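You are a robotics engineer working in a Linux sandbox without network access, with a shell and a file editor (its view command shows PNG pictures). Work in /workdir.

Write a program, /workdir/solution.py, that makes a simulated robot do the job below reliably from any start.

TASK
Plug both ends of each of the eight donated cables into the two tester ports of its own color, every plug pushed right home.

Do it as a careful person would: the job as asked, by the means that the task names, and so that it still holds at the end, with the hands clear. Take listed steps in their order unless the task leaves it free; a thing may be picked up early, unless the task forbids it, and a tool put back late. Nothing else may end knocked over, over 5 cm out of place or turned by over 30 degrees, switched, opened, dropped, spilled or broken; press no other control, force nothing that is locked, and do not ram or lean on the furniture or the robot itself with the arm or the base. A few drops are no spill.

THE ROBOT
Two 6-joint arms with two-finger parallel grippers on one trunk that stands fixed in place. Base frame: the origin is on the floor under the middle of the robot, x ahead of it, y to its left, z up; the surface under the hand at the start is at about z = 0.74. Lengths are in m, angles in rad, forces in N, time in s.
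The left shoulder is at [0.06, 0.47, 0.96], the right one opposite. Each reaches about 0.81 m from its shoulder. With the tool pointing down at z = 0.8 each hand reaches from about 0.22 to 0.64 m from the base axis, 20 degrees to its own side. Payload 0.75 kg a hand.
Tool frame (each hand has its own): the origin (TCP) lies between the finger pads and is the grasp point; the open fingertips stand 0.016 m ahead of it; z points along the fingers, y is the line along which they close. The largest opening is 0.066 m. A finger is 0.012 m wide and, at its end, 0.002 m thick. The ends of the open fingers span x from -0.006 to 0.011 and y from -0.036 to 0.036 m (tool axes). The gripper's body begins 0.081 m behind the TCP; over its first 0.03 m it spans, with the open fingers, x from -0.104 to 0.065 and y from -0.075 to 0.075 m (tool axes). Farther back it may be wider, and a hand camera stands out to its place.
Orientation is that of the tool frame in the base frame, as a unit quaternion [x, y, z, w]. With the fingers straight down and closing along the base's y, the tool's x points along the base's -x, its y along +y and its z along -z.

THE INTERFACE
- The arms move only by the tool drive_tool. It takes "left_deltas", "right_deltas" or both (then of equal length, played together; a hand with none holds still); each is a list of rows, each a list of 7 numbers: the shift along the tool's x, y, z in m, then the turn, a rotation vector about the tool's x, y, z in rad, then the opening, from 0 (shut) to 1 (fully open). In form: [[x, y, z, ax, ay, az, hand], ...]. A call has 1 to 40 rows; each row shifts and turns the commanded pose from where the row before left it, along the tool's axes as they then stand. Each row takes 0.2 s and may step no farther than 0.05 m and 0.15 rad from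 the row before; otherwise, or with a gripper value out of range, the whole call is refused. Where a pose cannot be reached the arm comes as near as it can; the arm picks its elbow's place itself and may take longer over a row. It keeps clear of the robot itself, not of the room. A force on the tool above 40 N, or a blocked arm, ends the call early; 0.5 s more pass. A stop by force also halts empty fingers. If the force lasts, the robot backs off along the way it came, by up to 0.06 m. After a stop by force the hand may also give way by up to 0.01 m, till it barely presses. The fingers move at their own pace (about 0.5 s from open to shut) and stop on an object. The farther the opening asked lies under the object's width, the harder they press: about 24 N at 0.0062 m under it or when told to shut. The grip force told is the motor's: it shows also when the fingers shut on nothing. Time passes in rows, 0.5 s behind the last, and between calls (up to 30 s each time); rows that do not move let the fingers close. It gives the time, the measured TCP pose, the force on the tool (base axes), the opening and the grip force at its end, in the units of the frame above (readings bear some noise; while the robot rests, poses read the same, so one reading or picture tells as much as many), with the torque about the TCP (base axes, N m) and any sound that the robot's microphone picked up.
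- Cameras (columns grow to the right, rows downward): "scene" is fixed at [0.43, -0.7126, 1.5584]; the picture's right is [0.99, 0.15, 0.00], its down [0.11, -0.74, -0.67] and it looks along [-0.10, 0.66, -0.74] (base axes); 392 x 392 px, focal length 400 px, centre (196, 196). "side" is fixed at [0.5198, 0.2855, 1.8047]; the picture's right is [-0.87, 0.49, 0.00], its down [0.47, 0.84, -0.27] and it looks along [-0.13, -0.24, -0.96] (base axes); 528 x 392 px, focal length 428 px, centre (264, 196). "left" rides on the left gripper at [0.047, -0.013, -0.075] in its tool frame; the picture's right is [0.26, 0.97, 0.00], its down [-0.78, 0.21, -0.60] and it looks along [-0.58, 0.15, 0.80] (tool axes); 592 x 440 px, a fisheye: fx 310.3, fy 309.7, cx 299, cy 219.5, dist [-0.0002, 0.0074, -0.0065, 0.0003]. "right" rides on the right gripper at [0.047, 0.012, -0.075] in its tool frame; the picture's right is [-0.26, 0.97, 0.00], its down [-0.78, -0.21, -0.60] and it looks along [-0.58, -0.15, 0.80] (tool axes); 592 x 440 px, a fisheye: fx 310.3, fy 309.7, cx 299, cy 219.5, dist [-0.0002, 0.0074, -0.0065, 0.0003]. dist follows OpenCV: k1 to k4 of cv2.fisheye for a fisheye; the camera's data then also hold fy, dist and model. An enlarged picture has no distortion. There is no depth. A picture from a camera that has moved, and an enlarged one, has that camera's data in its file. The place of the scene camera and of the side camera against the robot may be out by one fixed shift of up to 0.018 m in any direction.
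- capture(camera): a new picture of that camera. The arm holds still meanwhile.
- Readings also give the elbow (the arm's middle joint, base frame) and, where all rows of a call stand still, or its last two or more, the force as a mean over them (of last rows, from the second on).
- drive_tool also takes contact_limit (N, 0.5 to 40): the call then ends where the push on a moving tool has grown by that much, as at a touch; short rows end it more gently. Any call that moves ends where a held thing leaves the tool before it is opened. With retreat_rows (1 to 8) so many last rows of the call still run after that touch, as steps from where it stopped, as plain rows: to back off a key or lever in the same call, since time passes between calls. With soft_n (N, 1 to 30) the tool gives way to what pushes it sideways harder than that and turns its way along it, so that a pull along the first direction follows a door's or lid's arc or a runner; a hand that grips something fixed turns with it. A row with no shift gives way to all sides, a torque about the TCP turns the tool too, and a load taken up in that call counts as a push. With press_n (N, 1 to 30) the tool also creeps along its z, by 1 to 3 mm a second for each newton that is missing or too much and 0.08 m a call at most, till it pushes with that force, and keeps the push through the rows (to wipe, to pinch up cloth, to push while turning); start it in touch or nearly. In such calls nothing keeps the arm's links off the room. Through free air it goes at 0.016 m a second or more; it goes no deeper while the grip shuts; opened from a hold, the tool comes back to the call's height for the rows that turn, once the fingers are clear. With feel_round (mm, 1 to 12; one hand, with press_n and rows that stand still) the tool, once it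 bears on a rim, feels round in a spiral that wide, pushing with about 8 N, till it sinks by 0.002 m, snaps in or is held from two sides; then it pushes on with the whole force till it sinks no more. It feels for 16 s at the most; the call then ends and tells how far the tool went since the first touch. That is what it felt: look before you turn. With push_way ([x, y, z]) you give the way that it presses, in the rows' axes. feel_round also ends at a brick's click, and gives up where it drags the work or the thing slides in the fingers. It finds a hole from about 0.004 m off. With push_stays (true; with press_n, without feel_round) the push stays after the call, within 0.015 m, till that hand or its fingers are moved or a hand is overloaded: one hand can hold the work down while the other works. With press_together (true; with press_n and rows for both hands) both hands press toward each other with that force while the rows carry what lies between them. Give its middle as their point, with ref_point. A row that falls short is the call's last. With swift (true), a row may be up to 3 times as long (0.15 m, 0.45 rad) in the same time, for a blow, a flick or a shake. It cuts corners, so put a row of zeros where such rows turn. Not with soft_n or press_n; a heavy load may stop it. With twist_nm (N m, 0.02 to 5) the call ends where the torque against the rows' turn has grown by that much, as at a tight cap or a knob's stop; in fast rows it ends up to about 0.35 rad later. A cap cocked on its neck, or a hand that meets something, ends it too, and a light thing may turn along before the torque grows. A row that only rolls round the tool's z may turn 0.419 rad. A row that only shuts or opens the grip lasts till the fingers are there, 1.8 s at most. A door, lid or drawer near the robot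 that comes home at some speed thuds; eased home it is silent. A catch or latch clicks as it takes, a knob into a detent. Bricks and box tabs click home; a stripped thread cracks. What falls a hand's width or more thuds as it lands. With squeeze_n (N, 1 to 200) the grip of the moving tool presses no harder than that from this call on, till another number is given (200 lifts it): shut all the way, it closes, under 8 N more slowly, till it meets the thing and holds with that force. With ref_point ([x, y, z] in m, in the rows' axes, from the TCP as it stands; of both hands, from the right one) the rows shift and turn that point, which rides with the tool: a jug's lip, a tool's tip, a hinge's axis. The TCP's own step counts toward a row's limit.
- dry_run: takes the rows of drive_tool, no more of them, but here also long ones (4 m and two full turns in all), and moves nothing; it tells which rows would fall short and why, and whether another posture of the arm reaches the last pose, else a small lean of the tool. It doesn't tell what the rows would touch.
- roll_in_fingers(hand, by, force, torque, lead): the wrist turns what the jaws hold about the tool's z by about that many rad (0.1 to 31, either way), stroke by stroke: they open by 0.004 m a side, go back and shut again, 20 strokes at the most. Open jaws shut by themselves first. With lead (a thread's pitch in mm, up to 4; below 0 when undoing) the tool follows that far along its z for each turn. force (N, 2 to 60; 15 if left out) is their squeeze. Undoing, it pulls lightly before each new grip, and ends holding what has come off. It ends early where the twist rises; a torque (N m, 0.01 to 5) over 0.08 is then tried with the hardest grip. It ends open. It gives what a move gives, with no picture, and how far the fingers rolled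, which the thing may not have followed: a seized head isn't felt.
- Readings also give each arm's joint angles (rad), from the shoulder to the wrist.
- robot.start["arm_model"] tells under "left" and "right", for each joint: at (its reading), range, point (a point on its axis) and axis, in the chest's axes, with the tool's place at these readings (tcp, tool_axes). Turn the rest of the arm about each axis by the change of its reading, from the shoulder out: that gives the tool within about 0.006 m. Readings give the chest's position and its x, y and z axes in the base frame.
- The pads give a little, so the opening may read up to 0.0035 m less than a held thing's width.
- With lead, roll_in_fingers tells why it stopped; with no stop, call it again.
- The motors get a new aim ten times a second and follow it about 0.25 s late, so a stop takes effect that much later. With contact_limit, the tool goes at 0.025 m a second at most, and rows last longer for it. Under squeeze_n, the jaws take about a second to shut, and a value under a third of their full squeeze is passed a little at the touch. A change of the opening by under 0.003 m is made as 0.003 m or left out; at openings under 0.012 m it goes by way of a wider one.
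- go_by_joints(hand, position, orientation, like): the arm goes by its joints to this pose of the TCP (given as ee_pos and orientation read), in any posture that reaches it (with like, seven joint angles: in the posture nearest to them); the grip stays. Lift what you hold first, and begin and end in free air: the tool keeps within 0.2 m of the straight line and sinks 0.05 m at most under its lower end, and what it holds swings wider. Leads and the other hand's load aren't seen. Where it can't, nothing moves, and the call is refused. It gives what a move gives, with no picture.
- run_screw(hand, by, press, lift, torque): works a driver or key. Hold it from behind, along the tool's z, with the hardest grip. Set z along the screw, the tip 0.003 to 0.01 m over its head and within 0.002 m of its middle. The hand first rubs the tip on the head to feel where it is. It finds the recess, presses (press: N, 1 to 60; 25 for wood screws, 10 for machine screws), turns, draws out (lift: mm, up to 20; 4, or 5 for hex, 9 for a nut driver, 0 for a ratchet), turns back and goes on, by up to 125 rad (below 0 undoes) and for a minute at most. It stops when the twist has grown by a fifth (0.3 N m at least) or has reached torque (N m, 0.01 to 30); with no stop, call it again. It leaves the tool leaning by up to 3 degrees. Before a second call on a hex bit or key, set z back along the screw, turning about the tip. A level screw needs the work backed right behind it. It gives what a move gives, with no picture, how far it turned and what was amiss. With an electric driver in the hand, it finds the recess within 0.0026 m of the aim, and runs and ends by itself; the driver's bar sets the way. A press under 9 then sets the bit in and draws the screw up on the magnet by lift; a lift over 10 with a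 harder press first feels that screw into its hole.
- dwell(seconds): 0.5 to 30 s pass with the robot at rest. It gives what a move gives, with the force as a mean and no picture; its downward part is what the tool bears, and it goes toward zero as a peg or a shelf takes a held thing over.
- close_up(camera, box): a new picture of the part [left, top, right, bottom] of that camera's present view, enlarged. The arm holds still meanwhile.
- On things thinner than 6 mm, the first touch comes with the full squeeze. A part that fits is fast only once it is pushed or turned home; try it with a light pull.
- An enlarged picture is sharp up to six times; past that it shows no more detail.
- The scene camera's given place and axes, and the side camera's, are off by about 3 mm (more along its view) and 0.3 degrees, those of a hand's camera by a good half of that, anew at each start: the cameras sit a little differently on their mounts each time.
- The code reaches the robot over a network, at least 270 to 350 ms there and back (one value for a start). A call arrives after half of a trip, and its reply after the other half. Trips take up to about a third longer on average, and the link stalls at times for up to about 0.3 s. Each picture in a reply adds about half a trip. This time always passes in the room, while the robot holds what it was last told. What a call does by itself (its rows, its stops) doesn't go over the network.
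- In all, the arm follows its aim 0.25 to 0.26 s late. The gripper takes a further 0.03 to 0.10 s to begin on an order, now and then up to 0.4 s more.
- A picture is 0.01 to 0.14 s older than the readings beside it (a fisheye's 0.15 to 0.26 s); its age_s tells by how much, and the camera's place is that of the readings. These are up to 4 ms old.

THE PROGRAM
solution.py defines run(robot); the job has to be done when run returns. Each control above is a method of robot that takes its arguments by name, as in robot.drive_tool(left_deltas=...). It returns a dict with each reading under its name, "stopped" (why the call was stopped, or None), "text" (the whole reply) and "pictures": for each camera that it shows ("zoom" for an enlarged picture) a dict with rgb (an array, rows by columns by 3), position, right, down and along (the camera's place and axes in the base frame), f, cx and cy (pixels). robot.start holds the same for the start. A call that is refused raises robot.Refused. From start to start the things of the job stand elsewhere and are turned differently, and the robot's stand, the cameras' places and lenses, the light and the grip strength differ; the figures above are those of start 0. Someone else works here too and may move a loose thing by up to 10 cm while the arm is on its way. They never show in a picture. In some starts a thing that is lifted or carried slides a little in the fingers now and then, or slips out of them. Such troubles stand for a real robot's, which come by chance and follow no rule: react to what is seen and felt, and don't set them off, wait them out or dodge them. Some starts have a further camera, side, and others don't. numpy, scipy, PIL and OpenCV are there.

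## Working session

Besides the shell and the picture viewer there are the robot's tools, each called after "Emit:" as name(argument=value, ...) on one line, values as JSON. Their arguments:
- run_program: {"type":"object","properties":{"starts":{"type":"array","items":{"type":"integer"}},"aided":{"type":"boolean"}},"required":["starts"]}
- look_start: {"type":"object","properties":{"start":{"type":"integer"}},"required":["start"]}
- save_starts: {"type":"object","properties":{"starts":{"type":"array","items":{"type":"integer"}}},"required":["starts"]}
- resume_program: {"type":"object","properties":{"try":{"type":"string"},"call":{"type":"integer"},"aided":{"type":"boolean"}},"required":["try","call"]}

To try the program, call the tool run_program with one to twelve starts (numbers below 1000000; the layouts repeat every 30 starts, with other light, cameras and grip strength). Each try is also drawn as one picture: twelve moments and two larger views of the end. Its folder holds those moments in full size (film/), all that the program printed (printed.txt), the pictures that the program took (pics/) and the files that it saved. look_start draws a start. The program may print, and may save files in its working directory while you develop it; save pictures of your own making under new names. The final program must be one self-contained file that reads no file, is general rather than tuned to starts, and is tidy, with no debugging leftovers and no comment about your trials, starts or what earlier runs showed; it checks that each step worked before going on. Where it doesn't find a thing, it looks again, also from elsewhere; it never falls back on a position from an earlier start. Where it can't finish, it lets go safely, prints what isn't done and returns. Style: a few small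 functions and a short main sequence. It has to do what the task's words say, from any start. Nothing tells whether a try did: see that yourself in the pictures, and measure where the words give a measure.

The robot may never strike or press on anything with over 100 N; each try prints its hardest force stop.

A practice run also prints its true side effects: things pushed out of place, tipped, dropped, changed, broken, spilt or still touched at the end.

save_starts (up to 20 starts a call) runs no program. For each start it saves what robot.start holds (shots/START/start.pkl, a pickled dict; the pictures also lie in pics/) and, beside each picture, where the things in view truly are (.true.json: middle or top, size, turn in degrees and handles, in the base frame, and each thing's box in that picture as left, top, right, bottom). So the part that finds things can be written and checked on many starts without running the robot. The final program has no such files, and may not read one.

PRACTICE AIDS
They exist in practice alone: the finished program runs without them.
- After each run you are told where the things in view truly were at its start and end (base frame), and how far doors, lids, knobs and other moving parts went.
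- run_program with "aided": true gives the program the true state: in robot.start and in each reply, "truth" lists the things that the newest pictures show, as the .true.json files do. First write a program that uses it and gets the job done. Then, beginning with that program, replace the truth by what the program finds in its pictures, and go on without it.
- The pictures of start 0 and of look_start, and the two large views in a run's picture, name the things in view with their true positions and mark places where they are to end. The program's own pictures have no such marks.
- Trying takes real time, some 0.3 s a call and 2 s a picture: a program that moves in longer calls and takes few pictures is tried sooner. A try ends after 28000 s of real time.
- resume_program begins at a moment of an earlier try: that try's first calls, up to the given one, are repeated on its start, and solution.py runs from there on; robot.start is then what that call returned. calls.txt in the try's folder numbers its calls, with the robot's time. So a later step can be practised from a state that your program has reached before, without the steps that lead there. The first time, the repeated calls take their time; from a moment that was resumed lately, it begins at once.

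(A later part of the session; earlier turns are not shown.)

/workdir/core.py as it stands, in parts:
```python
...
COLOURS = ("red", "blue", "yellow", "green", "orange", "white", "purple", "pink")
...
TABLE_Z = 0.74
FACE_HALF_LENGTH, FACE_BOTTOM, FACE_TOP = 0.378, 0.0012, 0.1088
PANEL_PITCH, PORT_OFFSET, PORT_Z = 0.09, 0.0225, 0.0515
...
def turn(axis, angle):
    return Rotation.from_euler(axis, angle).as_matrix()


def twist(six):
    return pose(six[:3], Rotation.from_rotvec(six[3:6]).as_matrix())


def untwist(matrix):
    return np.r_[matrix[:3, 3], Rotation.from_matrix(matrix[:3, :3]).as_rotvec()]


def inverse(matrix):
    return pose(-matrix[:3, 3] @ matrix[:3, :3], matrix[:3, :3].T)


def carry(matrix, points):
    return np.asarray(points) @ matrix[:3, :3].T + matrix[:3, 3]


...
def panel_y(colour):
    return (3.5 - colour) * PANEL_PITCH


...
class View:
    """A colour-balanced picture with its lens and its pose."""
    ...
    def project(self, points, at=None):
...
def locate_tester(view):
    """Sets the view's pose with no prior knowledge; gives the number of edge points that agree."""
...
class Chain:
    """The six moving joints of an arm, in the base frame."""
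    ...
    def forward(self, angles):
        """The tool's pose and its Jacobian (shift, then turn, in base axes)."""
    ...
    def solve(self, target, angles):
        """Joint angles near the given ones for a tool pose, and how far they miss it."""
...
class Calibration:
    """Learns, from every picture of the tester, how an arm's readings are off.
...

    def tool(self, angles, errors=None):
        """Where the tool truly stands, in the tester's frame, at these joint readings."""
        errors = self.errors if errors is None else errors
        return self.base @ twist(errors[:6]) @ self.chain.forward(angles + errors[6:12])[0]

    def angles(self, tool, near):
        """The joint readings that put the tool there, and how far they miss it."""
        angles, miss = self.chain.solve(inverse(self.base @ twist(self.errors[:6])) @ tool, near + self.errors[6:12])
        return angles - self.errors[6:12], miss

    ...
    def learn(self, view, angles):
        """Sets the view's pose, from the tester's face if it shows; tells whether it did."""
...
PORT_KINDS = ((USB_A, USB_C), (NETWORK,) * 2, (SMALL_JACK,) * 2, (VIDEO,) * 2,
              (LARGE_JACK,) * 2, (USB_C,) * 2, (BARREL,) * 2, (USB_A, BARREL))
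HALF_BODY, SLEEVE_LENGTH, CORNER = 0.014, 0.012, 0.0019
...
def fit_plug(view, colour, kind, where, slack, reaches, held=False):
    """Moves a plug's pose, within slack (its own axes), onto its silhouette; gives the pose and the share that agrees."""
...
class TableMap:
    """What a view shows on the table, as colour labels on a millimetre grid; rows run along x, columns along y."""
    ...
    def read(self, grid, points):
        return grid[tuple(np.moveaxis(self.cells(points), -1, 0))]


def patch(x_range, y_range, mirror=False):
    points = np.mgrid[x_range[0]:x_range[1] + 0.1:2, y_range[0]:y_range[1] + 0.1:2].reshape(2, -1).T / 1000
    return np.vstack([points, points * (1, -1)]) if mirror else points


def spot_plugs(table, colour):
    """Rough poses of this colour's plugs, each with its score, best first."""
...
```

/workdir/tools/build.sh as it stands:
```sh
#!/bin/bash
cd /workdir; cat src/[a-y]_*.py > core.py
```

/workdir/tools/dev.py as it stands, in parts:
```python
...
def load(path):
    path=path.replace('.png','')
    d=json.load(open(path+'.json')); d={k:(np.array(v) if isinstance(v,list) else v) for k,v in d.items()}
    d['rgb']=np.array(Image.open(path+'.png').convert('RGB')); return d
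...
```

```bash
cd /workdir; cat > src/d_hand.py <<'E'


# ---------------------------------------------------------------- the arms

FULL_OPENING, TRAVEL_Z = 0.066, 0.1
FINGERS_DOWN = np.diag([-1.0, 1.0, -1.0])
FORWARD, UP = np.array([1.0, 0, 0]), np.array([0, 0, 1.0])
READY = np.array([0.3, 0.2, 1.4, 0, 1.2, 0.3])
STIFFNESS = np.array([80, 230, 220, 60, 60, 20.0])
FRICTION = np.array([0.005, 0.013, 0.009, 0.004, 0.004, 0.004])
SAG = np.array([0, -0.006, 0, 0, 0, 0])
RUN_UP = np.array([0.016, 0.044, 0.028, 0.016, 0.016, 0.016])
PAD = np.array([0.003, 0, 0.0135])
FINGER_TIPS = np.array([(0.001, 0, 0.0175), (0.008, 0, 0.0175)])
HAND_POINTS = np.array([(x, y, -0.081) for x in np.linspace(-0.104, 0.065, 18) for y in (-0.075, 0, 0.075)]
                       + [(0.001 - 0.027 * t, y * (0.016 + 0.019 * t), 0.0175 - 0.072 * t)
                          for t in np.linspace(0.15, 1, 9) for y in (-1, 1)])


class Setback(Exception):
    """A step didn't work out; the hand lets go and the job goes on from a fresh look."""


def tool_pose(position, yaw=0.0, tilt=0.0):
    """The fingers point down, leaning forward by tilt, with the camera behind them."""
    return pose(position, turn("z", yaw) @ turn("y", -tilt) @ FINGERS_DOWN)


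def shifted(where, shift):
    return pose(shift) @ where


def at_height(where, height):
    return shifted(where, UP * (height - where[2, 3]))


def is_clear(tool):
    """Whether the hand keeps off the tester and the table."""
    x, y, z = carry(tool, HAND_POINTS).T
    return z.min() > 0.006 and not np.any((x > -0.003) & (z < FACE_TOP + 0.003) & (abs(y) < FACE_HALF_LENGTH + 0.01))


class Hand:
    """One arm and its camera. Poses are in the tester's frame, but for read and aim, which are the robot's own."""

    def __init__(self, robot, side):
        self.robot, self.side, self.chain = robot, side, Chain(robot.start, side)
        self.sign = 1 if side == "left" else -1
        self.snapped = self.parked = False
        self.take(robot.start)
        self.aim, self.opening = self.read, FULL_OPENING
        self.view, self.seen_from = View(robot.start["pictures"][side]), self.angles
        locate_tester(self.view)
        self.calibration = Calibration(self.chain, self.view)
        self.calibration.learn(self.view, self.angles)

    def take(self, reply):
        self.reply = reply
        self.read = pose(reply[self.side + "_ee_pos"], Rotation.from_quat(reply[self.side + "_orientation"]).as_matrix())
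        self.angles = self.chain.solve(self.read, np.array(reply[self.side + "_joint angles"])[self.chain.used])[0]
        self.width, self.force = reply[self.side + "_width"], np.array(reply[self.side + "_force"])
        self.snapped |= any(line.startswith("heard") and "snap" in line for line in reply["text"].splitlines())

    @property
    def pose(self):
        return self.calibration.tool(self.angles)

    def angles_for(self, target, near=None):
        return self.calibration.angles(target, self.angles if near is None else near)[0]

    def effort(self, tool):
        """How hard a pose is to work in: chiefly the joints' friction as a force at the tool."""
        if not is_clear(tool):
            return np.inf
        angles, miss = self.calibration.angles(tool, READY)
        if miss > 1e-4 or np.min(abs(angles[:, None] - self.chain.limits)) < 0.06:
            return np.inf
        levers = np.linalg.norm(np.linalg.pinv(self.chain.forward(angles)[1])[:, :3], axis=1)
        return levers @ (STIFFNESS * FRICTION) + 30 * max(0, 0.45 - angles[4]) + 10 * max(0, abs(angles[3]) - 1.2)

    def drive(self, steps, **options):
        """Gives the reason if the move was stopped."""
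        self.parked = False
        for first in range(0, len(steps), 40):
            rows = [[float(v) for v in (*step, self.opening / FULL_OPENING)] for step in steps[first:first + 40]]
            self.take(self.robot.drive_tool(**{self.side + "_deltas": rows}, **options))
            for row in rows:
                self.aim = self.aim @ twist(row)
            if self.reply["stopped"]:
                self.aim = self.read
                break
        return self.reply["stopped"]

    def command(self, *postures, stride=0.025, rest=1, **options):
        """Sends the tool along straight lines through the poses of these joint angles."""
        now, steps = self.aim, []
        for angles in postures:
            target = self.chain.forward(angles)[0]
            shift, spin = target[:3, 3] - now[:3, 3], untwist(inverse(now) @ target)[3:]
            count = int(max(np.linalg.norm(shift) / stride, np.linalg.norm(spin) / 0.1)) + 1
            for i in range(count):
                axes = now[:3, :3] @ Rotation.from_rotvec(spin * i / count).as_matrix()
                steps.append(np.r_[shift @ axes, spin] / count)
            now = target
        return self.drive(steps + [np.zeros(6)] * rest, **options)

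    def follow(self, *postures, **options):
        if self.command(*postures, **options):
            raise Setback(self.reply["stopped"])

    def move(self, *targets, **options):
        """Goes through these poses to within some millimetres, leading each joint by its usual friction."""
        last, postures = self.angles, []
        for target in targets:
            angles = self.angles_for(target, last)
            postures.append(angles + SAG + FRICTION * np.clip((angles - last) / 0.004, -1, 1))
            last = angles
        self.follow(*postures, **options)

    def travel(self, target):
        """Goes to target over everything that lies or hangs in front of the tester."""
        self.move(*(at_height(end, TRAVEL_Z) for end in (self.pose, target) if end[2, 3] < TRAVEL_Z - 0.02), target)

    def misses(self, target):
        return np.linalg.norm(untwist(inverse(target) @ self.pose) * (1, 1, 1, 0.04, 0.04, 0.04))

    def arrive(self, target, way, tolerance, tries=4):
        """Comes to target along way, again and again, till the joints' friction is made up for.

        Gives the joint lead that does so and the run-up that makes it repeat.
        """
        goal = self.angles_for(target)
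        signs = np.sign(self.angles_for(shifted(target, 0.003 * way), goal) - goal)
        lead, run_up = SAG + FRICTION * signs, RUN_UP * signs
        for _ in range(tries):
            self.follow(goal + lead - run_up, goal + lead, stride=0.01, soft_n=30)
            lead = lead + goal - self.angles
            if self.misses(target) < tolerance:
                break
        return lead, run_up

    def grip(self, opening):
        self.opening = opening
        self.drive([np.zeros(6)] * 3)

    def look(self):
        self.view, self.seen_from = View(self.robot.capture(camera=self.side)["pictures"][self.side]), self.angles
        self.calibration.learn(self.view, self.angles)
        return self.view

    def look_at(self, point, half):
        """An enlarged picture of what lies within half (m) of the point."""
        view = self.view
        camera = self.pose @ inverse(self.calibration.tool(self.seen_from)) @ view.pose
        size = min(half * view.focal[0] / np.linalg.norm(point - camera[:3, 3]), 200)
        centre = np.clip(view.project(point, camera), size, view.size - size)
        box = [int(v) for v in np.r_[centre - size, centre + size]]
        zoom = View(self.robot.close_up(camera=self.side, box=box)["pictures"]["zoom"], view.gains)
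        zoom.pose = self.calibration.camera(zoom, self.angles)
        return zoom
E
cat > src/e_plan.py <<'E'


# ---------------------------------------------------------------- planning

Plug = namedtuple("Plug", "colour kind where")
Port = namedtuple("Port", "colour side")
TILTS = np.radians([0, 5, 10, 15, 20, 25, 30, 35, 40, 45])
LANE_HALF, LOOP_X, BACK_X = 0.05, -0.19, -0.215


def port_pose(port):
    return pose([0, panel_y(port.colour) + port.side * PORT_OFFSET, PORT_Z])


def port_kind(port):
    return PORT_KINDS[port.colour][port.side < 0]


def seated(port, depth=None, roll=0.0):
    """The pose of a port's plug with its tip this deep in; right home if no depth is given."""
    tip = port_kind(port).tip
    return port_pose(port) @ pose([(tip if depth is None else depth) - tip - HALF_BODY, 0, 0], turn("x", roll))


def heading(where):
    return np.arctan2(where[1, 0], where[0, 0])


def unrolled(where):
    return pose(where[:3, 3], turn("z", heading(where)) @ turn("y", -np.arcsin(where[2, 0])))


def roll_of(where):
    """The turn about the plug's own axis, within a quarter turn either way."""
    return np.arctan(where[2, 1] / (where[2, 2] or 1e-9))


def hold(tilt, along=-0.002):
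    """The tool's pose in the frame of a plug that lies between the pads."""
    return tool_pose([along, 0, 0], 0, tilt) @ pose(-PAD)


def grip_pose(where, tilt, along=-0.002):
    tool = unrolled(where) @ hold(tilt, along)
    return shifted(tool, UP * max(0, 0.0015 - carry(tool, FINGER_TIPS)[:, 2].min()))


def in_lane(points, colour):
    """Whether a plug there would lie under this colour's cable once that is plugged in."""
    return (abs(points[..., 1] - panel_y(colour)) < LANE_HALF) & (points[..., 0] > LOOP_X)


def port_efforts(hand, port):
    """For each tilt of the fingers, the least effort of pushing the plug in and the roll that gives it."""
    rolls = np.radians([0, -12, 12, -24, 24] if port_kind(port).round else [0])
    return [min((hand.effort(seated(port, None, roll) @ hold(tilt)) + 6 * abs(roll) + 3 * abs(tilt - 0.4), roll)
                for roll in rolls) for tilt in TILTS]


def plan_insertion(hand, where, efforts):
    """The effort, tilt and roll with which this hand best takes a plug and pushes it in."""
    return min((max(effort, 0.75 * hand.effort(grip_pose(where, tilt))) + 0.2 * effort, tilt, roll)
               if effort < np.inf else (np.inf, tilt, roll) for tilt, (effort, roll) in zip(TILTS, efforts))


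def plan_handling(hand, *places):
    """The effort and tilt with which this hand best takes a plug, or lays it down, at all these places."""
    return min((max(hand.effort(grip_pose(where, tilt)) for where in places) + 3 * abs(tilt - 0.25), tilt)
               for tilt in TILTS)


def crowding(table, where, x_range, y_range):
    """How many square millimetres either side of a plug's axis other things take up."""
    return 4 * table.read(table.things, carry(where, np.pad(patch(x_range, y_range, True), ((0, 0), (0, 1))))).sum()
E
cat > src/f_act.py <<'E'


# ---------------------------------------------------------------- handling a plug

RESTING = [0.005, 0.005, 1e-4, 1e-4, 1e-4, 0.15]
LOOSE = [0.005, 0.005, 0.003, 0.3, 0.15, 0.15]
LIFT = 0.018


def identify(zoom, plug):
    """The kind and exact pose that fit the picture best, and how well; lying flat is preferred."""
    fits = []
    for kind in dict.fromkeys(PORT_KINDS[plug.colour]):
        trials = [(0, RESTING, 0.06)] + [(roll, LOOSE, 0) for roll in ((0,) if kind.round else (0, -0.7, 0.7, 1.57))]
        for roll, slack, bonus in trials:
            height = max(abs(np.sin(roll)) * kind.width, np.cos(roll) * kind.height) / 2
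            start = pose([*plug.where[:2, 3], height], turn("z", heading(plug.where)) @ turn("x", roll))
            where, share = fit_plug(zoom, plug.colour, kind, start, slack, (0.005, 0.003, 0.0015, 0.001))
            fits.append((share + bonus, Plug(plug.colour, kind, unrolled(where) if kind.round else where)))
    print("  fits", np.round([f[0] for f in fits], 2))  #DEV
    return max(fits, key=lambda fit: fit[0])


def inspect(hand, plug):
    """Looks at a plug from just above it; gives it as it truly lies and what lies around it."""
    hovers = [shifted(tool_pose(plug.where[:3, 3], heading(plug.where) * share, tilt) @ pose([0, 0, -0.08]),
                      UP * 0.08 * (1 - np.cos(tilt))) for share in (1, 0.5, 0) for tilt in TILTS]
    costs = [hand.effort(hover) + 5 * (i // len(TILTS)) + 8 * abs(TILTS[i % len(TILTS)] - 0.25) for i, hover in enumerate(hovers)]
    if min(costs) == np.inf:
        raise Setback("out of reach")
    hand.opening = 0.05
    hand.travel(hovers[np.argmin(costs)])
    table = TableMap(hand.look())
    share, plug = identify(hand.look_at(plug.where[:3, 3], 0.036), plug)
    print("  inspect", plug.kind.name, fmt(plug.where), "share %.2f" % share)  #DEV
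    if share < 0.4:
        raise Setback("no plug there")
    return plug, table


def pick(hand, plug, tilt, table):
    """Takes a plug by its body; gives its pose in the tool's frame."""
    half = 500 * plug.kind.width
    crowds = {along: crowding(table, plug.where, (1000 * along - 8, 1000 * along + 6), (half + 2, half + 8))
              for along in (-0.002, -0.005, 0.001, -0.008)}
    along = min(crowds, key=lambda a: crowds[a] + 4000 * abs(a + 0.002))
    tool = grip_pose(plug.where, tilt, along)
    above = tool @ pose([0, 0, -0.019])
    hand.opening = plug.kind.width + 0.009
    hand.move(tool @ pose([0, 0, -0.06]), tool @ pose([0, 0, -0.03]))
    lead, _ = hand.arrive(above, tool[:3, 2], 0.0008, 3)
    hand.follow(hand.angles_for(tool) + lead, stride=0.005, soft_n=30)
    print("  at grip", fmt(inverse(tool) @ hand.pose), "crowd", list(crowds.values()))  #DEV
    hand.grip(0.0)
    print("  width %.1f of %.1f" % (1000 * hand.width, 1000 * plug.kind.width))  #DEV
    if abs(hand.width + 0.0011 - plug.kind.width) > 0.0008:
        raise Setback("the fingers don't hold the plug by its sides")
    held = inverse(hand.pose) @ unrolled(plug.where)
    pitch = np.arctan2(-held[2, 0], -held[0, 0])
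    return pose(held[:3, 3] * (1, 0, 1), FINGERS_DOWN @ turn("y", -pitch))


def measure(hand, plug, held, slack):
    """Where the plug sits between the fingers now."""
    expected = hand.pose @ held
    zoom = hand.look_at(expected[:3, 3], 0.03)
    where, share = fit_plug(zoom, plug.colour, plug.kind, expected, slack, (0.003, 0.0015, 0.001), True)
    print("  measure", fmt(inverse(expected) @ where), "share %.2f" % share)  #DEV
    return inverse(hand.pose) @ where if share > 0.2 else held


def route(hand, held, goal, shut_lanes):
    """Tool poses that bring a held plug low over the table to goal, round the back of plugged cables."""
    start = hand.pose @ held
    ways = [at_height(start, max(start[2, 3] + 0.008, goal[2, 3]))]
    line = np.linspace(start[:3, 3], goal[:3, 3], 30)[5:]
    if any(in_lane(line, colour).any() for colour in shut_lanes) and start[0, 3] < LOOP_X:
        ways.append(pose([start[0, 3], *goal[1:3, 3]], goal[:3, :3]))
    return [way @ inverse(held) for way in ways + [goal]]


def let_go(hand, opening):
    hand.grip(opening)
    hand.move(hand.pose @ pose([0, 0, -0.02]), at_height(hand.pose @ pose([0, 0, -0.03]), max(TRAVEL_Z, hand.pose[2, 3] + 0.04)))


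def lay(hand, plug, held, place, shut_lanes):
    hand.move(*route(hand, held, shifted(place, UP * LIFT), shut_lanes), shifted(place, UP * 0.0005) @ inverse(held),
              stride=0.015)
    let_go(hand, plug.kind.width + 0.008)


def tip_offset(hand, port, held):
    """Where the held plug's tip is, from the mouth of its port."""
    return carry(inverse(port_pose(port)) @ hand.pose @ held, [HALF_BODY + port_kind(port).tip, 0, 0])


def push(hand, port, held, roll, lead, most):
    """Pushes straight in, by short steps and with growing force, till the plug snaps home or sticks."""
    force, trim, aside = 0.0, np.zeros(6), np.zeros(3)
    tip, trace = port_kind(port).tip, ""
    for _ in range(60):
        depth = tip_offset(hand, port, held)[0]
        here, ahead = (hand.angles_for(shifted(seated(port, d, roll), aside) @ inverse(held)) for d in (depth, depth + 0.0015))
        trim = 0.8 * trim + 0.5 * (here - hand.angles)
        way = hand.read[:3, :3] @ hand.pose[0, :3]
        strain = force * way @ hand.chain.forward(here)[1][:3] / STIFFNESS
        stopped = hand.command(ahead + lead + trim + strain, stride=0.003, soft_n=30)
        gained = tip_offset(hand, port, held)[0] - depth
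        trace += " %.1f@%d/%d" % (1000 * (depth + gained), force, np.linalg.norm(hand.force))  #DEV
        limit = most if depth > 0.002 else 6
        if hand.snapped or stopped or force >= limit or depth > tip + 0.003:
            break
        force = np.clip(force + 1500 * (0.0015 - gained), 0, limit)
    print("  push", trace, "tip", np.round(1000 * tip_offset(hand, port, held), 1), "SNAP" if hand.snapped else "no", stopped or "")  #DEV
    hand.command(hand.angles_for(shifted(seated(port, depth + gained, roll), aside) @ inverse(held)) + SAG + trim,
                 stride=0.003, soft_n=30)


def insert(hand, plug, held, port, roll, shut_lanes):
    """Brings a held plug to its port and pushes it home."""
    low = at_height(seated(port, -0.025), 0.006 + LIFT)
    hand.move(*route(hand, held, low, shut_lanes), stride=0.015)
    for attempt in range(4):
        hand.look()
        held = measure(hand, plug, held, [0.003, 0.0005, 0.003, 0.003, 0.1, 0.003])
        hand.move(seated(port, -0.02, roll) @ inverse(held))
        hand.snapped = False
        lead, _ = hand.arrive(seated(port, -0.003 if attempt else -0.004, roll) @ inverse(held), FORWARD, 0.0004)
        if attempt:
            hand.drive([np.zeros(6)] * 2, press_n=4, feel_round=3, push_way=[float(v) for v in hand.pose[0, :3]])
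            print("  felt", np.round(1000 * tip_offset(hand, port, held), 1), hand.snapped, hand.reply["stopped"])  #DEV
        if not hand.snapped:
            push(hand, port, held, roll, lead, 27)
        if hand.snapped:
            return let_go(hand, plug.kind.width + 0.008)
        hand.move(seated(port, -0.015, roll) @ inverse(held), low @ inverse(held), stride=0.006)
    raise Setback("the plug won't go in")
E
cat > src/g_job.py <<'E'


# ---------------------------------------------------------------- the job

ORDER = (0, 1, 2, 7, 6, 5, 3, 4)
PORTS = [Port(colour, side) for colour in range(8) for side in (1, -1)]


class Bench:
    """The two hands, the ports that are filled and what was last seen on the table."""

    def __init__(self, robot):
        self.hands = [Hand(robot, "left"), Hand(robot, "right")]
        self.filled, self.plugs, self.tables = set(), [], []

    def use(self, hand):
        for other in self.hands:
            if other is not hand and not other.parked:
                other.travel(tool_pose([-0.2, 0.33 * other.sign, 0.25]))
                other.parked = True
        return hand

    def hand_near(self, y):
        return self.hands[int(y < self.hands[0].calibration.tool(np.zeros(6))[1, 3] - 0.47)]

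    def shut_lanes(self, but=None):
        return {port.colour for port in self.filled} - {but}

    def open_ports(self, colour):
        return [port for port in PORTS if port.colour == colour and port not in self.filled]

    def loose(self, colour):
        return [plug for plug in self.plugs if plug.colour == colour]


def calibrate(bench):
    """Each hand looks at the tester from several places, which shows how its arm's readings are off."""
    for hand in bench.hands:
        bench.use(hand)
        middle = hand.calibration.tool(np.zeros(6))[1, 3] - 0.47 * hand.sign
        for x, y, z, yaw in ((-0.25, 0.3, 0.2, 0), (-0.25, 0.18, 0.18, 0.26), (-0.25, 0.05, 0.18, -0.17),
                             (-0.13, 0.1, 0.11, 0.17), (-0.12, 0.28, 0.1, -0.17)):
            hand.move(tool_pose([x, middle + hand.sign * y, z], hand.sign * yaw, 0.3))
            hand.look()


def survey(bench, colour):
    """Finds the loose plugs around a colour's ports, looking farther afield till that colour's are all seen."""
    bench.tables, sightings = [], []
    lane = np.clip(panel_y(colour), -0.28, 0.28)
    for count, (x, aside) in enumerate(((-0.25, 0), (-0.15, 0), (-0.2, 0.12), (-0.2, -0.12), (-0.2, 0.3), (-0.2, -0.3))):
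        y = np.clip(lane + aside, -0.38, 0.38)
        hand = bench.use(bench.hand_near(y))
        hand.opening = FULL_OPENING
        hand.travel(min((tool_pose([x, y, 0.19], 0, tilt) for tilt in TILTS[:6]), key=lambda tool: hand.effort(tool) // 35))
        bench.tables.append(TableMap(hand.look()))
        sightings += [(score, c, where) for c in range(8) if bench.open_ports(c)
                      for score, where in spot_plugs(bench.tables[-1], c)]
        bench.plugs = []
        for score, c, where in sorted(sightings, key=lambda sighting: -sighting[0]):
            known = bench.loose(c)
            if (score > (1.0 if count < 3 else 0.85) and len(known) < len(bench.open_ports(c))
                    and all(np.linalg.norm(where[:2, 3] - other.where[:2, 3]) > 0.013 for other in known)):
                bench.plugs.append(Plug(c, PORT_KINDS[c][0], where))
        if count and len(bench.loose(colour)) == len(bench.open_ports(colour)):
            break
    print(" survey", count + 1, *["%s(%d %d %d)" % (COLOURS[p.colour][:3], *(1000 * p.where[:2, 3]), np.degrees(heading(p.where))) for p in sorted(bench.plugs, key=lambda p: p.colour) if abs(p.where[1, 3] - lane) < 0.2])  #DEV


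def free_places(bench, plug, wish, shut_lanes):
    """Places where a plug can be laid down, the best first."""
    points = np.mgrid[BACK_X - 0.015:-0.09:0.0075, -0.42:0.421:0.0075].reshape(2, -1).T
    cost = np.linalg.norm(points - wish, axis=1)
    for table in bench.tables:
        others = cv2.blur((table.things & (table.labels != plug.colour)).astype(np.float32), (33, 45))
        cost += 0.3 * table.read(others, points) / len(bench.tables)
    for colour in shut_lanes:
        cost[in_lane(points + (0.02, 0), colour) | in_lane(points + (0, 0.012), colour) | in_lane(points - (0, 0.012), colour)] = np.inf
    for other in bench.plugs:
        if other.colour != plug.colour or np.linalg.norm(other.where[:2, 3] - plug.where[:2, 3]) > 0.012:
            cost[np.all(abs(points - other.where[:2, 3]) < (0.055, 0.033), axis=1)] = np.inf
    return [pose([*points[i], plug.kind.height / 2]) for i in np.argsort(cost)[:400] if cost[i] < np.inf]


def relocate(bench, plug, wish, shut_lanes, port=None):
    """Lays a plug down near the wished place; with a port, where it can be taken to that port from."""
    hand = bench.use(min(bench.hands, key=lambda h: min(plan_handling(h, plug.where)[0], 60)
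                         + min(plan_handling(h, pose([*wish, 0.006]))[0], 45)))
    plug, table = inspect(hand, plug)
    for place in free_places(bench, plug, wish, shut_lanes)[::2]:
        effort, tilt = plan_handling(hand, plug.where, place)
        if plan_handling(hand, place)[0] < 40 and effort < 70 and (port is None or inserter(bench, place, port)):
            print("  to", fmt(place)[:2], hand.side, "tilt %d" % np.degrees(tilt))  #DEV
            return lay(hand, plug, pick(hand, plug, tilt, table), place, bench.shut_lanes(plug.colour))
    raise Setback("no place to lay the plug")


def inserter(bench, where, port):
    """The hand that can take a plug from there and push it into the port with ease, if there is one."""
    options = [(plan_insertion(hand, where, bench.efforts[hand.side, port])[0], hand) for hand in bench.hands]
    effort, hand = min(options, key=lambda option: option[0])
    easiest = min(min(bench.efforts[h.side, port])[0] for h in bench.hands)
    return hand if effort < 1.2 * max(31, easiest + 3) else None


def plug_in(bench, plug, port):
    hand = inserter(bench, plug.where, port)
    if hand is None:
        return relocate(bench, plug, (-0.16, port_pose(port)[1, 3]), bench.shut_lanes(plug.colour), port)
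    plug, table = inspect(bench.use(hand), plug)
    if plug.kind != port_kind(port):
        port = Port(port.colour, -port.side)
    effort, tilt, roll = plan_insertion(hand, plug.where, bench.efforts[hand.side, port])
    print("  insert", port, hand.side, "effort %.0f tilt %d roll %d" % (effort, np.degrees(tilt), np.degrees(roll)))  #DEV
    if port in bench.filled or effort == np.inf:
        raise Setback("the plug can't be taken to its port")
    insert(hand, plug, pick(hand, plug, tilt, table), port, roll, bench.shut_lanes(plug.colour))
    bench.filled.add(port)


def next_step(bench, colour, done):
    """Does the one thing that this cable needs next."""
    survey(bench, colour)
    outward = np.sign(panel_y(colour))
    mine = sorted(bench.loose(colour), key=lambda plug: -outward * plug.where[1, 3])
    port = max(bench.open_ports(colour), key=lambda port: outward * port.side)
    in_the_way = [plug for plug in bench.plugs if plug.colour != colour and in_lane(plug.where[:3, 3], colour)]
    if not mine:
        raise Setback("the plug can't be found")
    if in_the_way and done["cleared"] < 5:
        done["cleared"] += 1
        plug = max(in_the_way, key=lambda plug: plug.where[0, 3])
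        print(" clear", COLOURS[plug.colour])  #DEV
        return relocate(bench, plug, (BACK_X, plug.where[1, 3]), bench.shut_lanes() | {colour})
    room = 0.05 if colour - int(outward) * -1 in bench.shut_lanes() else 0.08
    wish = (-0.14, port_pose(port)[1, 3] - outward * room)
    if len(mine) == 2 and outward * (mine[1].where[1, 3] - wish[1]) > 0.02 and not done["spread"]:
        done["spread"] += 1
        print(" spread")  #DEV
        return relocate(bench, mine[1], (min(mine[1].where[0, 3], -0.1), wish[1]), bench.shut_lanes(colour))
    plug_in(bench, mine[0], port)


def recover(bench):
    """Sets down whatever a hand still holds and takes the hands up out of the way."""
    for hand in bench.hands:
        for _ in range(3):
            try:
                if not hand.opening and hand.width > 0.003 and hand.pose[2, 3] > 0.03:
                    back = shifted(hand.pose, FORWARD * min(0, -0.09 - hand.pose[0, 3]))
                    hand.move(back, at_height(back, 0.024), stride=0.01)
                if hand.pose[2, 3] < TRAVEL_Z - 0.02:
                    let_go(hand, min(max(hand.width + 0.006, 0.02), FULL_OPENING))
                break
            except Setback:
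                hand.grip(min(hand.width + 0.008, FULL_OPENING))


def plug_cable(bench, colour):
    done, setbacks = {"cleared": 0, "spread": 0}, 0
    for _ in range(16):
        if not bench.open_ports(colour) or setbacks > 2:
            return
        print(COLOURS[colour], "t=%d" % max(h.reply["time_s"] for h in bench.hands), mark(bench))  #DEV
        try:
            next_step(bench, colour, done)
        except Setback as reason:
            print("  SETBACK", reason)  #DEV
            setbacks += 1
            recover(bench)


def run(robot):
    bench = Bench(robot)
    calibrate(bench)
    bench.efforts = {(hand.side, port): port_efforts(hand, port) for hand in bench.hands for port in PORTS}
    for colour in ORDER:
        plug_cable(bench, colour)
    bench.use(None)
    print("open:", [port for port in PORTS if port not in bench.filled])
E
cat > src/y_dev.py <<'E'


# DEV
import pickle, time
np.set_printoptions(precision=2, suppress=True, linewidth=200)
LOG = {"pics": {}, "calls": 0, "t0": time.time()}


def fmt(T):
    return np.round(np.r_[T[:3, 3] * 1000, np.degrees(Rotation.from_matrix(T[:3, :3]).as_euler("xyz"))], 1)


def mark(bench):
    robots = [h.robot for h in bench.hands]
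    for h in bench.hands:
        h.robot = None
    tables, bench.tables = bench.tables, []
    state = pickle.dumps(bench)
    bench.tables = tables
    for h, r in zip(bench.hands, robots):
        h.robot = r
    import zlib
    open("state_%d.z" % LOG["calls"], "wb").write(zlib.compress(state, 1))
    pickle.dump(LOG, open("log.pkl", "wb"))
    return "call %d real %d" % (LOG["calls"], time.time() - LOG["t0"])


class Counted:
    def __init__(self, robot):
        self.robot, self.start = robot, robot.start

    def __getattr__(self, name):
        def call(**kw):
            LOG["calls"] += 1
            return getattr(self.robot, name)(**kw)
        return call


def logged(method):
    def wrapped(hand, *args):
        view = method(hand, *args)
        LOG["pics"][LOG["calls"]] = dict(pose=view.pose, tool=hand.pose, gains=view.gains, side=hand.side, kind=method.__name__, args=args)
        return view
    return wrapped


Hand.look, Hand.look_at = logged(Hand.look), logged(Hand.look_at)
_run = run


def run(robot):
    try:
        _run(Counted(robot))
    finally:
        pickle.dump(LOG, open("log.pkl", "wb"))
E
python3 - <<'E'
s=open('/workdir/src/y_dev.py').read()
s=s.replace('''    state = pickle.dumps(bench)
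''','''    views = [h.view for h in bench.hands]
    import copy
    for h in bench.hands:
        h.view = copy.copy(h.view); h.view.rgb = None; h.reply = {k: v for k, v in h.reply.items() if k != "pictures"}
    state = pickle.dumps(bench)
    for h, v in zip(bench.hands, views):
        h.view = v
''')
open('/workdir/src/y_dev.py','w').write(s)
E
bash tools/build.sh; cat > solution.py <<'E'
import sys; sys.path[:0]=['/workdir']
from core import *
E
cat > tools/t_dry.py <<'E'
import sys; sys.path[:0]=['/workdir','/workdir/tools']
from core import *
class R: pass
for s in (2,0,5):
    r=R(); r.start=pickle.load(open('shots/%d/start.pkl'%s,'rb'))
    b=Bench(r); t=time.time()
    print(s,[fmt(h.calibration.tool(np.zeros(6))) for h in b.hands],[b.hand_near(y).side for y in (0.1,0.05,0,-0.05)])
    b.efforts = {(hand.side, port): port_efforts(hand, port) for hand in b.hands for port in PORTS}
    print(time.time()-t)
    for p in PORTS: print(p,[(h.side,int(min(99,min(b.efforts[h.side,p])[0])),int(np.degrees(TILTS[np.argmin([e[0] for e in b.efforts[h.side,p]])])),int(np.degrees(min(b.efforts[h.side,p])[1]))) for h in b.hands])
    break
E
python3 tools/t_dry.py
```

```text
2 [array([-439.9,  417.2, 1024.9,    2. ,   -1.7,   -0.8]), array([-446.7, -481.6, 1018. ,   -1.5,   -2.7,    2.1])] ['left', 'left', 'left', 'left']
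1.198019027709961
Port(colour=0, side=1) [('left', 21, 20, 0), ('right', 99, 0, 0)]
Port(colour=0, side=-1) [('left', 21, 20, 0), ('right', 99, 0, 0)]
Port(colour=1, side=1) [('left', 21, 20, 0), ('right', 99, 0, 0)]
Port(colour=1, side=-1) [('left', 22, 25, 0), ('right', 99, 0, 0)]
Port(colour=2, side=1) [('left', 22, 25, 0), ('right', 99, 0, -24)]
Port(colour=2, side=-1) [('left', 24, 35, 0), ('right', 99, 0, -24)]
Port(colour=3, side=1) [('left', 25, 45, 0), ('right', 99, 0, 0)]
Port(colour=3, side=-1) [('left', 28, 45, 0), ('right', 99, 0, 0)]
Port(colour=4, side=1) [('left', 31, 45, -12), ('right', 31, 29, 24)]
Port(colour=4, side=-1) [('left', 35, 45, -24), ('right', 28, 45, 12)]
Port(colour=5, side=1) [('left', 99, 0, 0), ('right', 25, 45, 0)]
Port(colour=5, side=-1) [('left', 99, 0, 0), ('right', 24, 45, 0)]
Port(colour=6, side=1) [('left', 99, 0, -24), ('right', 22, 29, 0)]
Port(colour=6, side=-1) [('left', 99, 0, -24), ('right', 22, 25, 0)]
Port(colour=7, side=1) [('left', 99, 0, 0), ('right', 21, 25, 0)]
Port(colour=7, side=-1) [('left', 99, 0, -24), ('right', 21, 20, 0)]
```

```bash
cd /workdir; python3 - <<'E'
s=open('src/g_job.py').read()
s=s.replace('''        return self.hands[int(y < self.hands[0].calibration.tool(np.zeros(6))[1, 3] - 0.47)]
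''','''        return self.hands[int(y < self.middle())]

    def middle(self):
        """Where the robot's middle plane meets the tester."""
        return np.mean([carry(hand.calibration.origin(), [0.4, 0, TABLE_Z])[1] for hand in self.hands])
''')
s=s.replace('''        middle = hand.calibration.tool(np.zeros(6))[1, 3] - 0.47 * hand.sign
''','')
s=s.replace("middle + hand.sign * y","bench.middle() + hand.sign * y")
s=s.replace("colour - int(outward) * -1","colour + outward").replace("outward = np.sign(panel_y(colour))","outward = 1 if panel_y(colour) > 0 else -1")
s=s.replace("tool_pose([-0.2, 0.33 * other.sign, 0.25])","tool_pose([-0.2, self.middle() + 0.33 * other.sign, 0.25])")
open('src/g_job.py','w').write(s)
s=open('src/c_kin.py').read()
s=s.replace('''    def tool(self, angles, errors=None):''','''    def origin(self):
        return self.base @ twist(self.errors[:6])

    def tool(self, angles, errors=None):''')
s=s.replace("inverse(self.base @ twist(self.errors[:6])) @ tool","inverse(self.origin()) @ tool")
open('src/c_kin.py','w').write(s)
E
bash tools/build.sh; python3 tools/t_dry.py | head -1; python3 -m pyflakes core.py 2>/dev/null | head
```

```text
2 [array([-439.9,  417.2, 1024.9,    2. ,   -1.7,   -0.8]), array([-446.7, -481.6, 1018. ,   -1.5,   -2.7,    2.1])] ['left', 'left', 'left', 'right']
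```

Emit:
run_program(starts=[8])

```text
start 8: the program ran to its end; ended at 1220 s after 659 calls; force stops 2, the hardest at 46 N; side effects: none; picture: runs/017_start8/film.png
truly, at the start (base frame, m): red cable middle [0.305, 0.165, 0.743]; red plug middle [0.408, 0.17, 0.745], turned -100.0 degrees; red plug middle [0.394, 0.127, 0.745], turned -100.0 degrees; blue cable middle [0.263, 0.275, 0.743]; blue plug middle [0.36, 0.28, 0.747], turned -100.0 degrees; blue plug middle [0.358, 0.235, 0.747], turned -100.0 degrees; yellow cable middle [0.306, 0.073, 0.743]; yellow plug middle [0.406, 0.091, 0.746], turned -92.0 degrees; yellow plug middle [0.398, 0.046, 0.746], turned -92.0 degrees; green cable middle [0.335, -0.122, 0.743]; green plug middle [0.427, -0.088, 0.746], turned -83.0 degrees; green plug middle [0.438, -0.132, 0.746], turned -83.0 degrees; orange cable middle [0.318, -0.003, 0.743]; orange plug middle [0.429, 0.007, 0.747], turned -97.0 degrees; orange plug middle [0.418, -0.037, 0.747], turned -97.0 degrees; white cable middle [0.341, -0.228, 0.743]
truly, at the end (base frame, m): red cable middle [0.385, 0.242, 0.77]; red plug middle [0.48, 0.267, 0.792], turned -90.0 degrees; red plug middle [0.479, 0.223, 0.792], turned -90.0 degrees; blue cable middle [0.388, 0.165, 0.773]; blue plug middle [0.482, 0.178, 0.792], turned -91.0 degrees; blue plug middle [0.482, 0.133, 0.792], turned -92.0 degrees; yellow cable middle [0.392, 0.06, 0.761]; yellow plug middle [0.483, 0.088, 0.792], turned -90.0 degrees; yellow plug middle [0.459, 0.012, 0.747], turned -146.0 degrees; green cable middle [0.335, -0.122, 0.743]; green plug middle [0.427, -0.088, 0.746], turned -83.0 degrees; green plug middle [0.438, -0.132, 0.746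], turned -83.0 degrees; orange cable middle [0.313, -0.003, 0.743]; orange plug middle [0.419, 0.008, 0.747], turned -100.0 degrees; orange plug middle [0.418, -0.037, 0.747], turned -97.0 degrees; white cable middle [0.341, -0.228, 0.743]
-12
  at grip [   0.9  -49.  -121.     8.1    7.5    2.7] crowd [np.int64(0), np.int64(0), np.int64(0), np.int64(0)]
  width 0.0 of 12.8
  SETBACK the fingers don't hold the plug by its sides
purple t=936 call 510 real 1281
 survey 5 pur(-210 -353 -37) pur(-199 -169 22)
  fits [0.77 0.84]
  inspect barrel [-215.6 -349.2    9.6    0.     2.1  -38.7] share 0.84
  insert Port(colour=6, side=-1) right effort 30 tilt 29 roll -12
  at grip [-27.1 -45.5 -93.1   9.3  -1.6  19.1] crowd [np.int64(0), np.int64(0), np.int64(0), np.int64(0)]
  width 0.0 of 12.8
  SETBACK the fingers don't hold the plug by its sides
white t=970 call 532 real 1311
 survey 5 whi(-75 -119 0) whi(-65 -162 7)
 spread
  fits [0.06 0.   0.   0.   0.  ]
  inspect USB-C [ -76.  -119.     5.1    0.     0.     0. ] share 0.06
  SETBACK no plug there
white t=993 call 547 real 1335
 survey 5 whi(-77 -119 0)
  fits [0.14 0.08 0.08 0.1  0.  ]
  inspect USB-C [-186.9 -567.7    5.1    0.     0.    92.6] share 0.14
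  SETBACK no plug there
white t=1018 call 562 real 1362
 survey 5 whi(-75 -119 0) whi(-65 -162 7)
  fits [0.06 0.   0.   0.   0.  ]
  inspect USB-C [ -65.5 -162.     5.1    0.     0.     7.5] share 0.06
  SETBACK no plug there
green t=1046 call 577 real 1390
 survey 6 yel(-36 84 -89) ora(-95 81 150) ora(-82 29 -15) whi(-74 -117 7)
  SETBACK the plug can't be found
green t=1078 call 593 real 1417
 survey 6 yel(-36 84 -89) ora(-95 81 150) ora(-81 28 -15) whi(-75 -120 0)
  SETBACK the plug can't be found
green t=1111 call 609 real 1445
 survey 6 yel(-36 81 -89) ora(-81 27 -15) ora(-94 81 150) whi(-77 -119 0) whi(-74 185 7)
  SETBACK the plug can't be found
orange t=1143 call 625 real 1475
 survey 3 yel(-36 82 -89) ora(-80 78 -7) ora(-81 33 -7) pur(-198 -168 22)
  fits [0.06 0.  ]
  inspect large jack [-82.   34.    7.4   0.    0.   -7.5] share 0.06
  SETBACK no plug there
orange t=1167 call 636 real 1497
 survey 3 ora(-80 78 -7) ora(-81 33 -7) pur(-199 -169 22)
  fits [0.06 0.  ]
  inspect large jack [-82.   34.    7.4   0.    0.   -7.5] share 0.06
  SETBACK no plug there
orange t=1190 call 647 real 1518
 survey 3 ora(-82 33 -7) ora(-80 78 -7) pur(-199 -169 22)
  fits [0.06 0.  ]
  inspect large jack [-82.5  34.    7.4   0.    0.   -7.5] share 0.06
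  SETBACK no plug there
open: [Port(colour=2, side=-1), Port(colour=3, side=1), Port(colour=3, side=-1), Port(colour=4, side=1), Port(colour=4, side=-1), Port(colour=5, side=1), Port(colour=5, side=-1), Port(colour=6, side=1), Port(colour=6, side=-1)]
```

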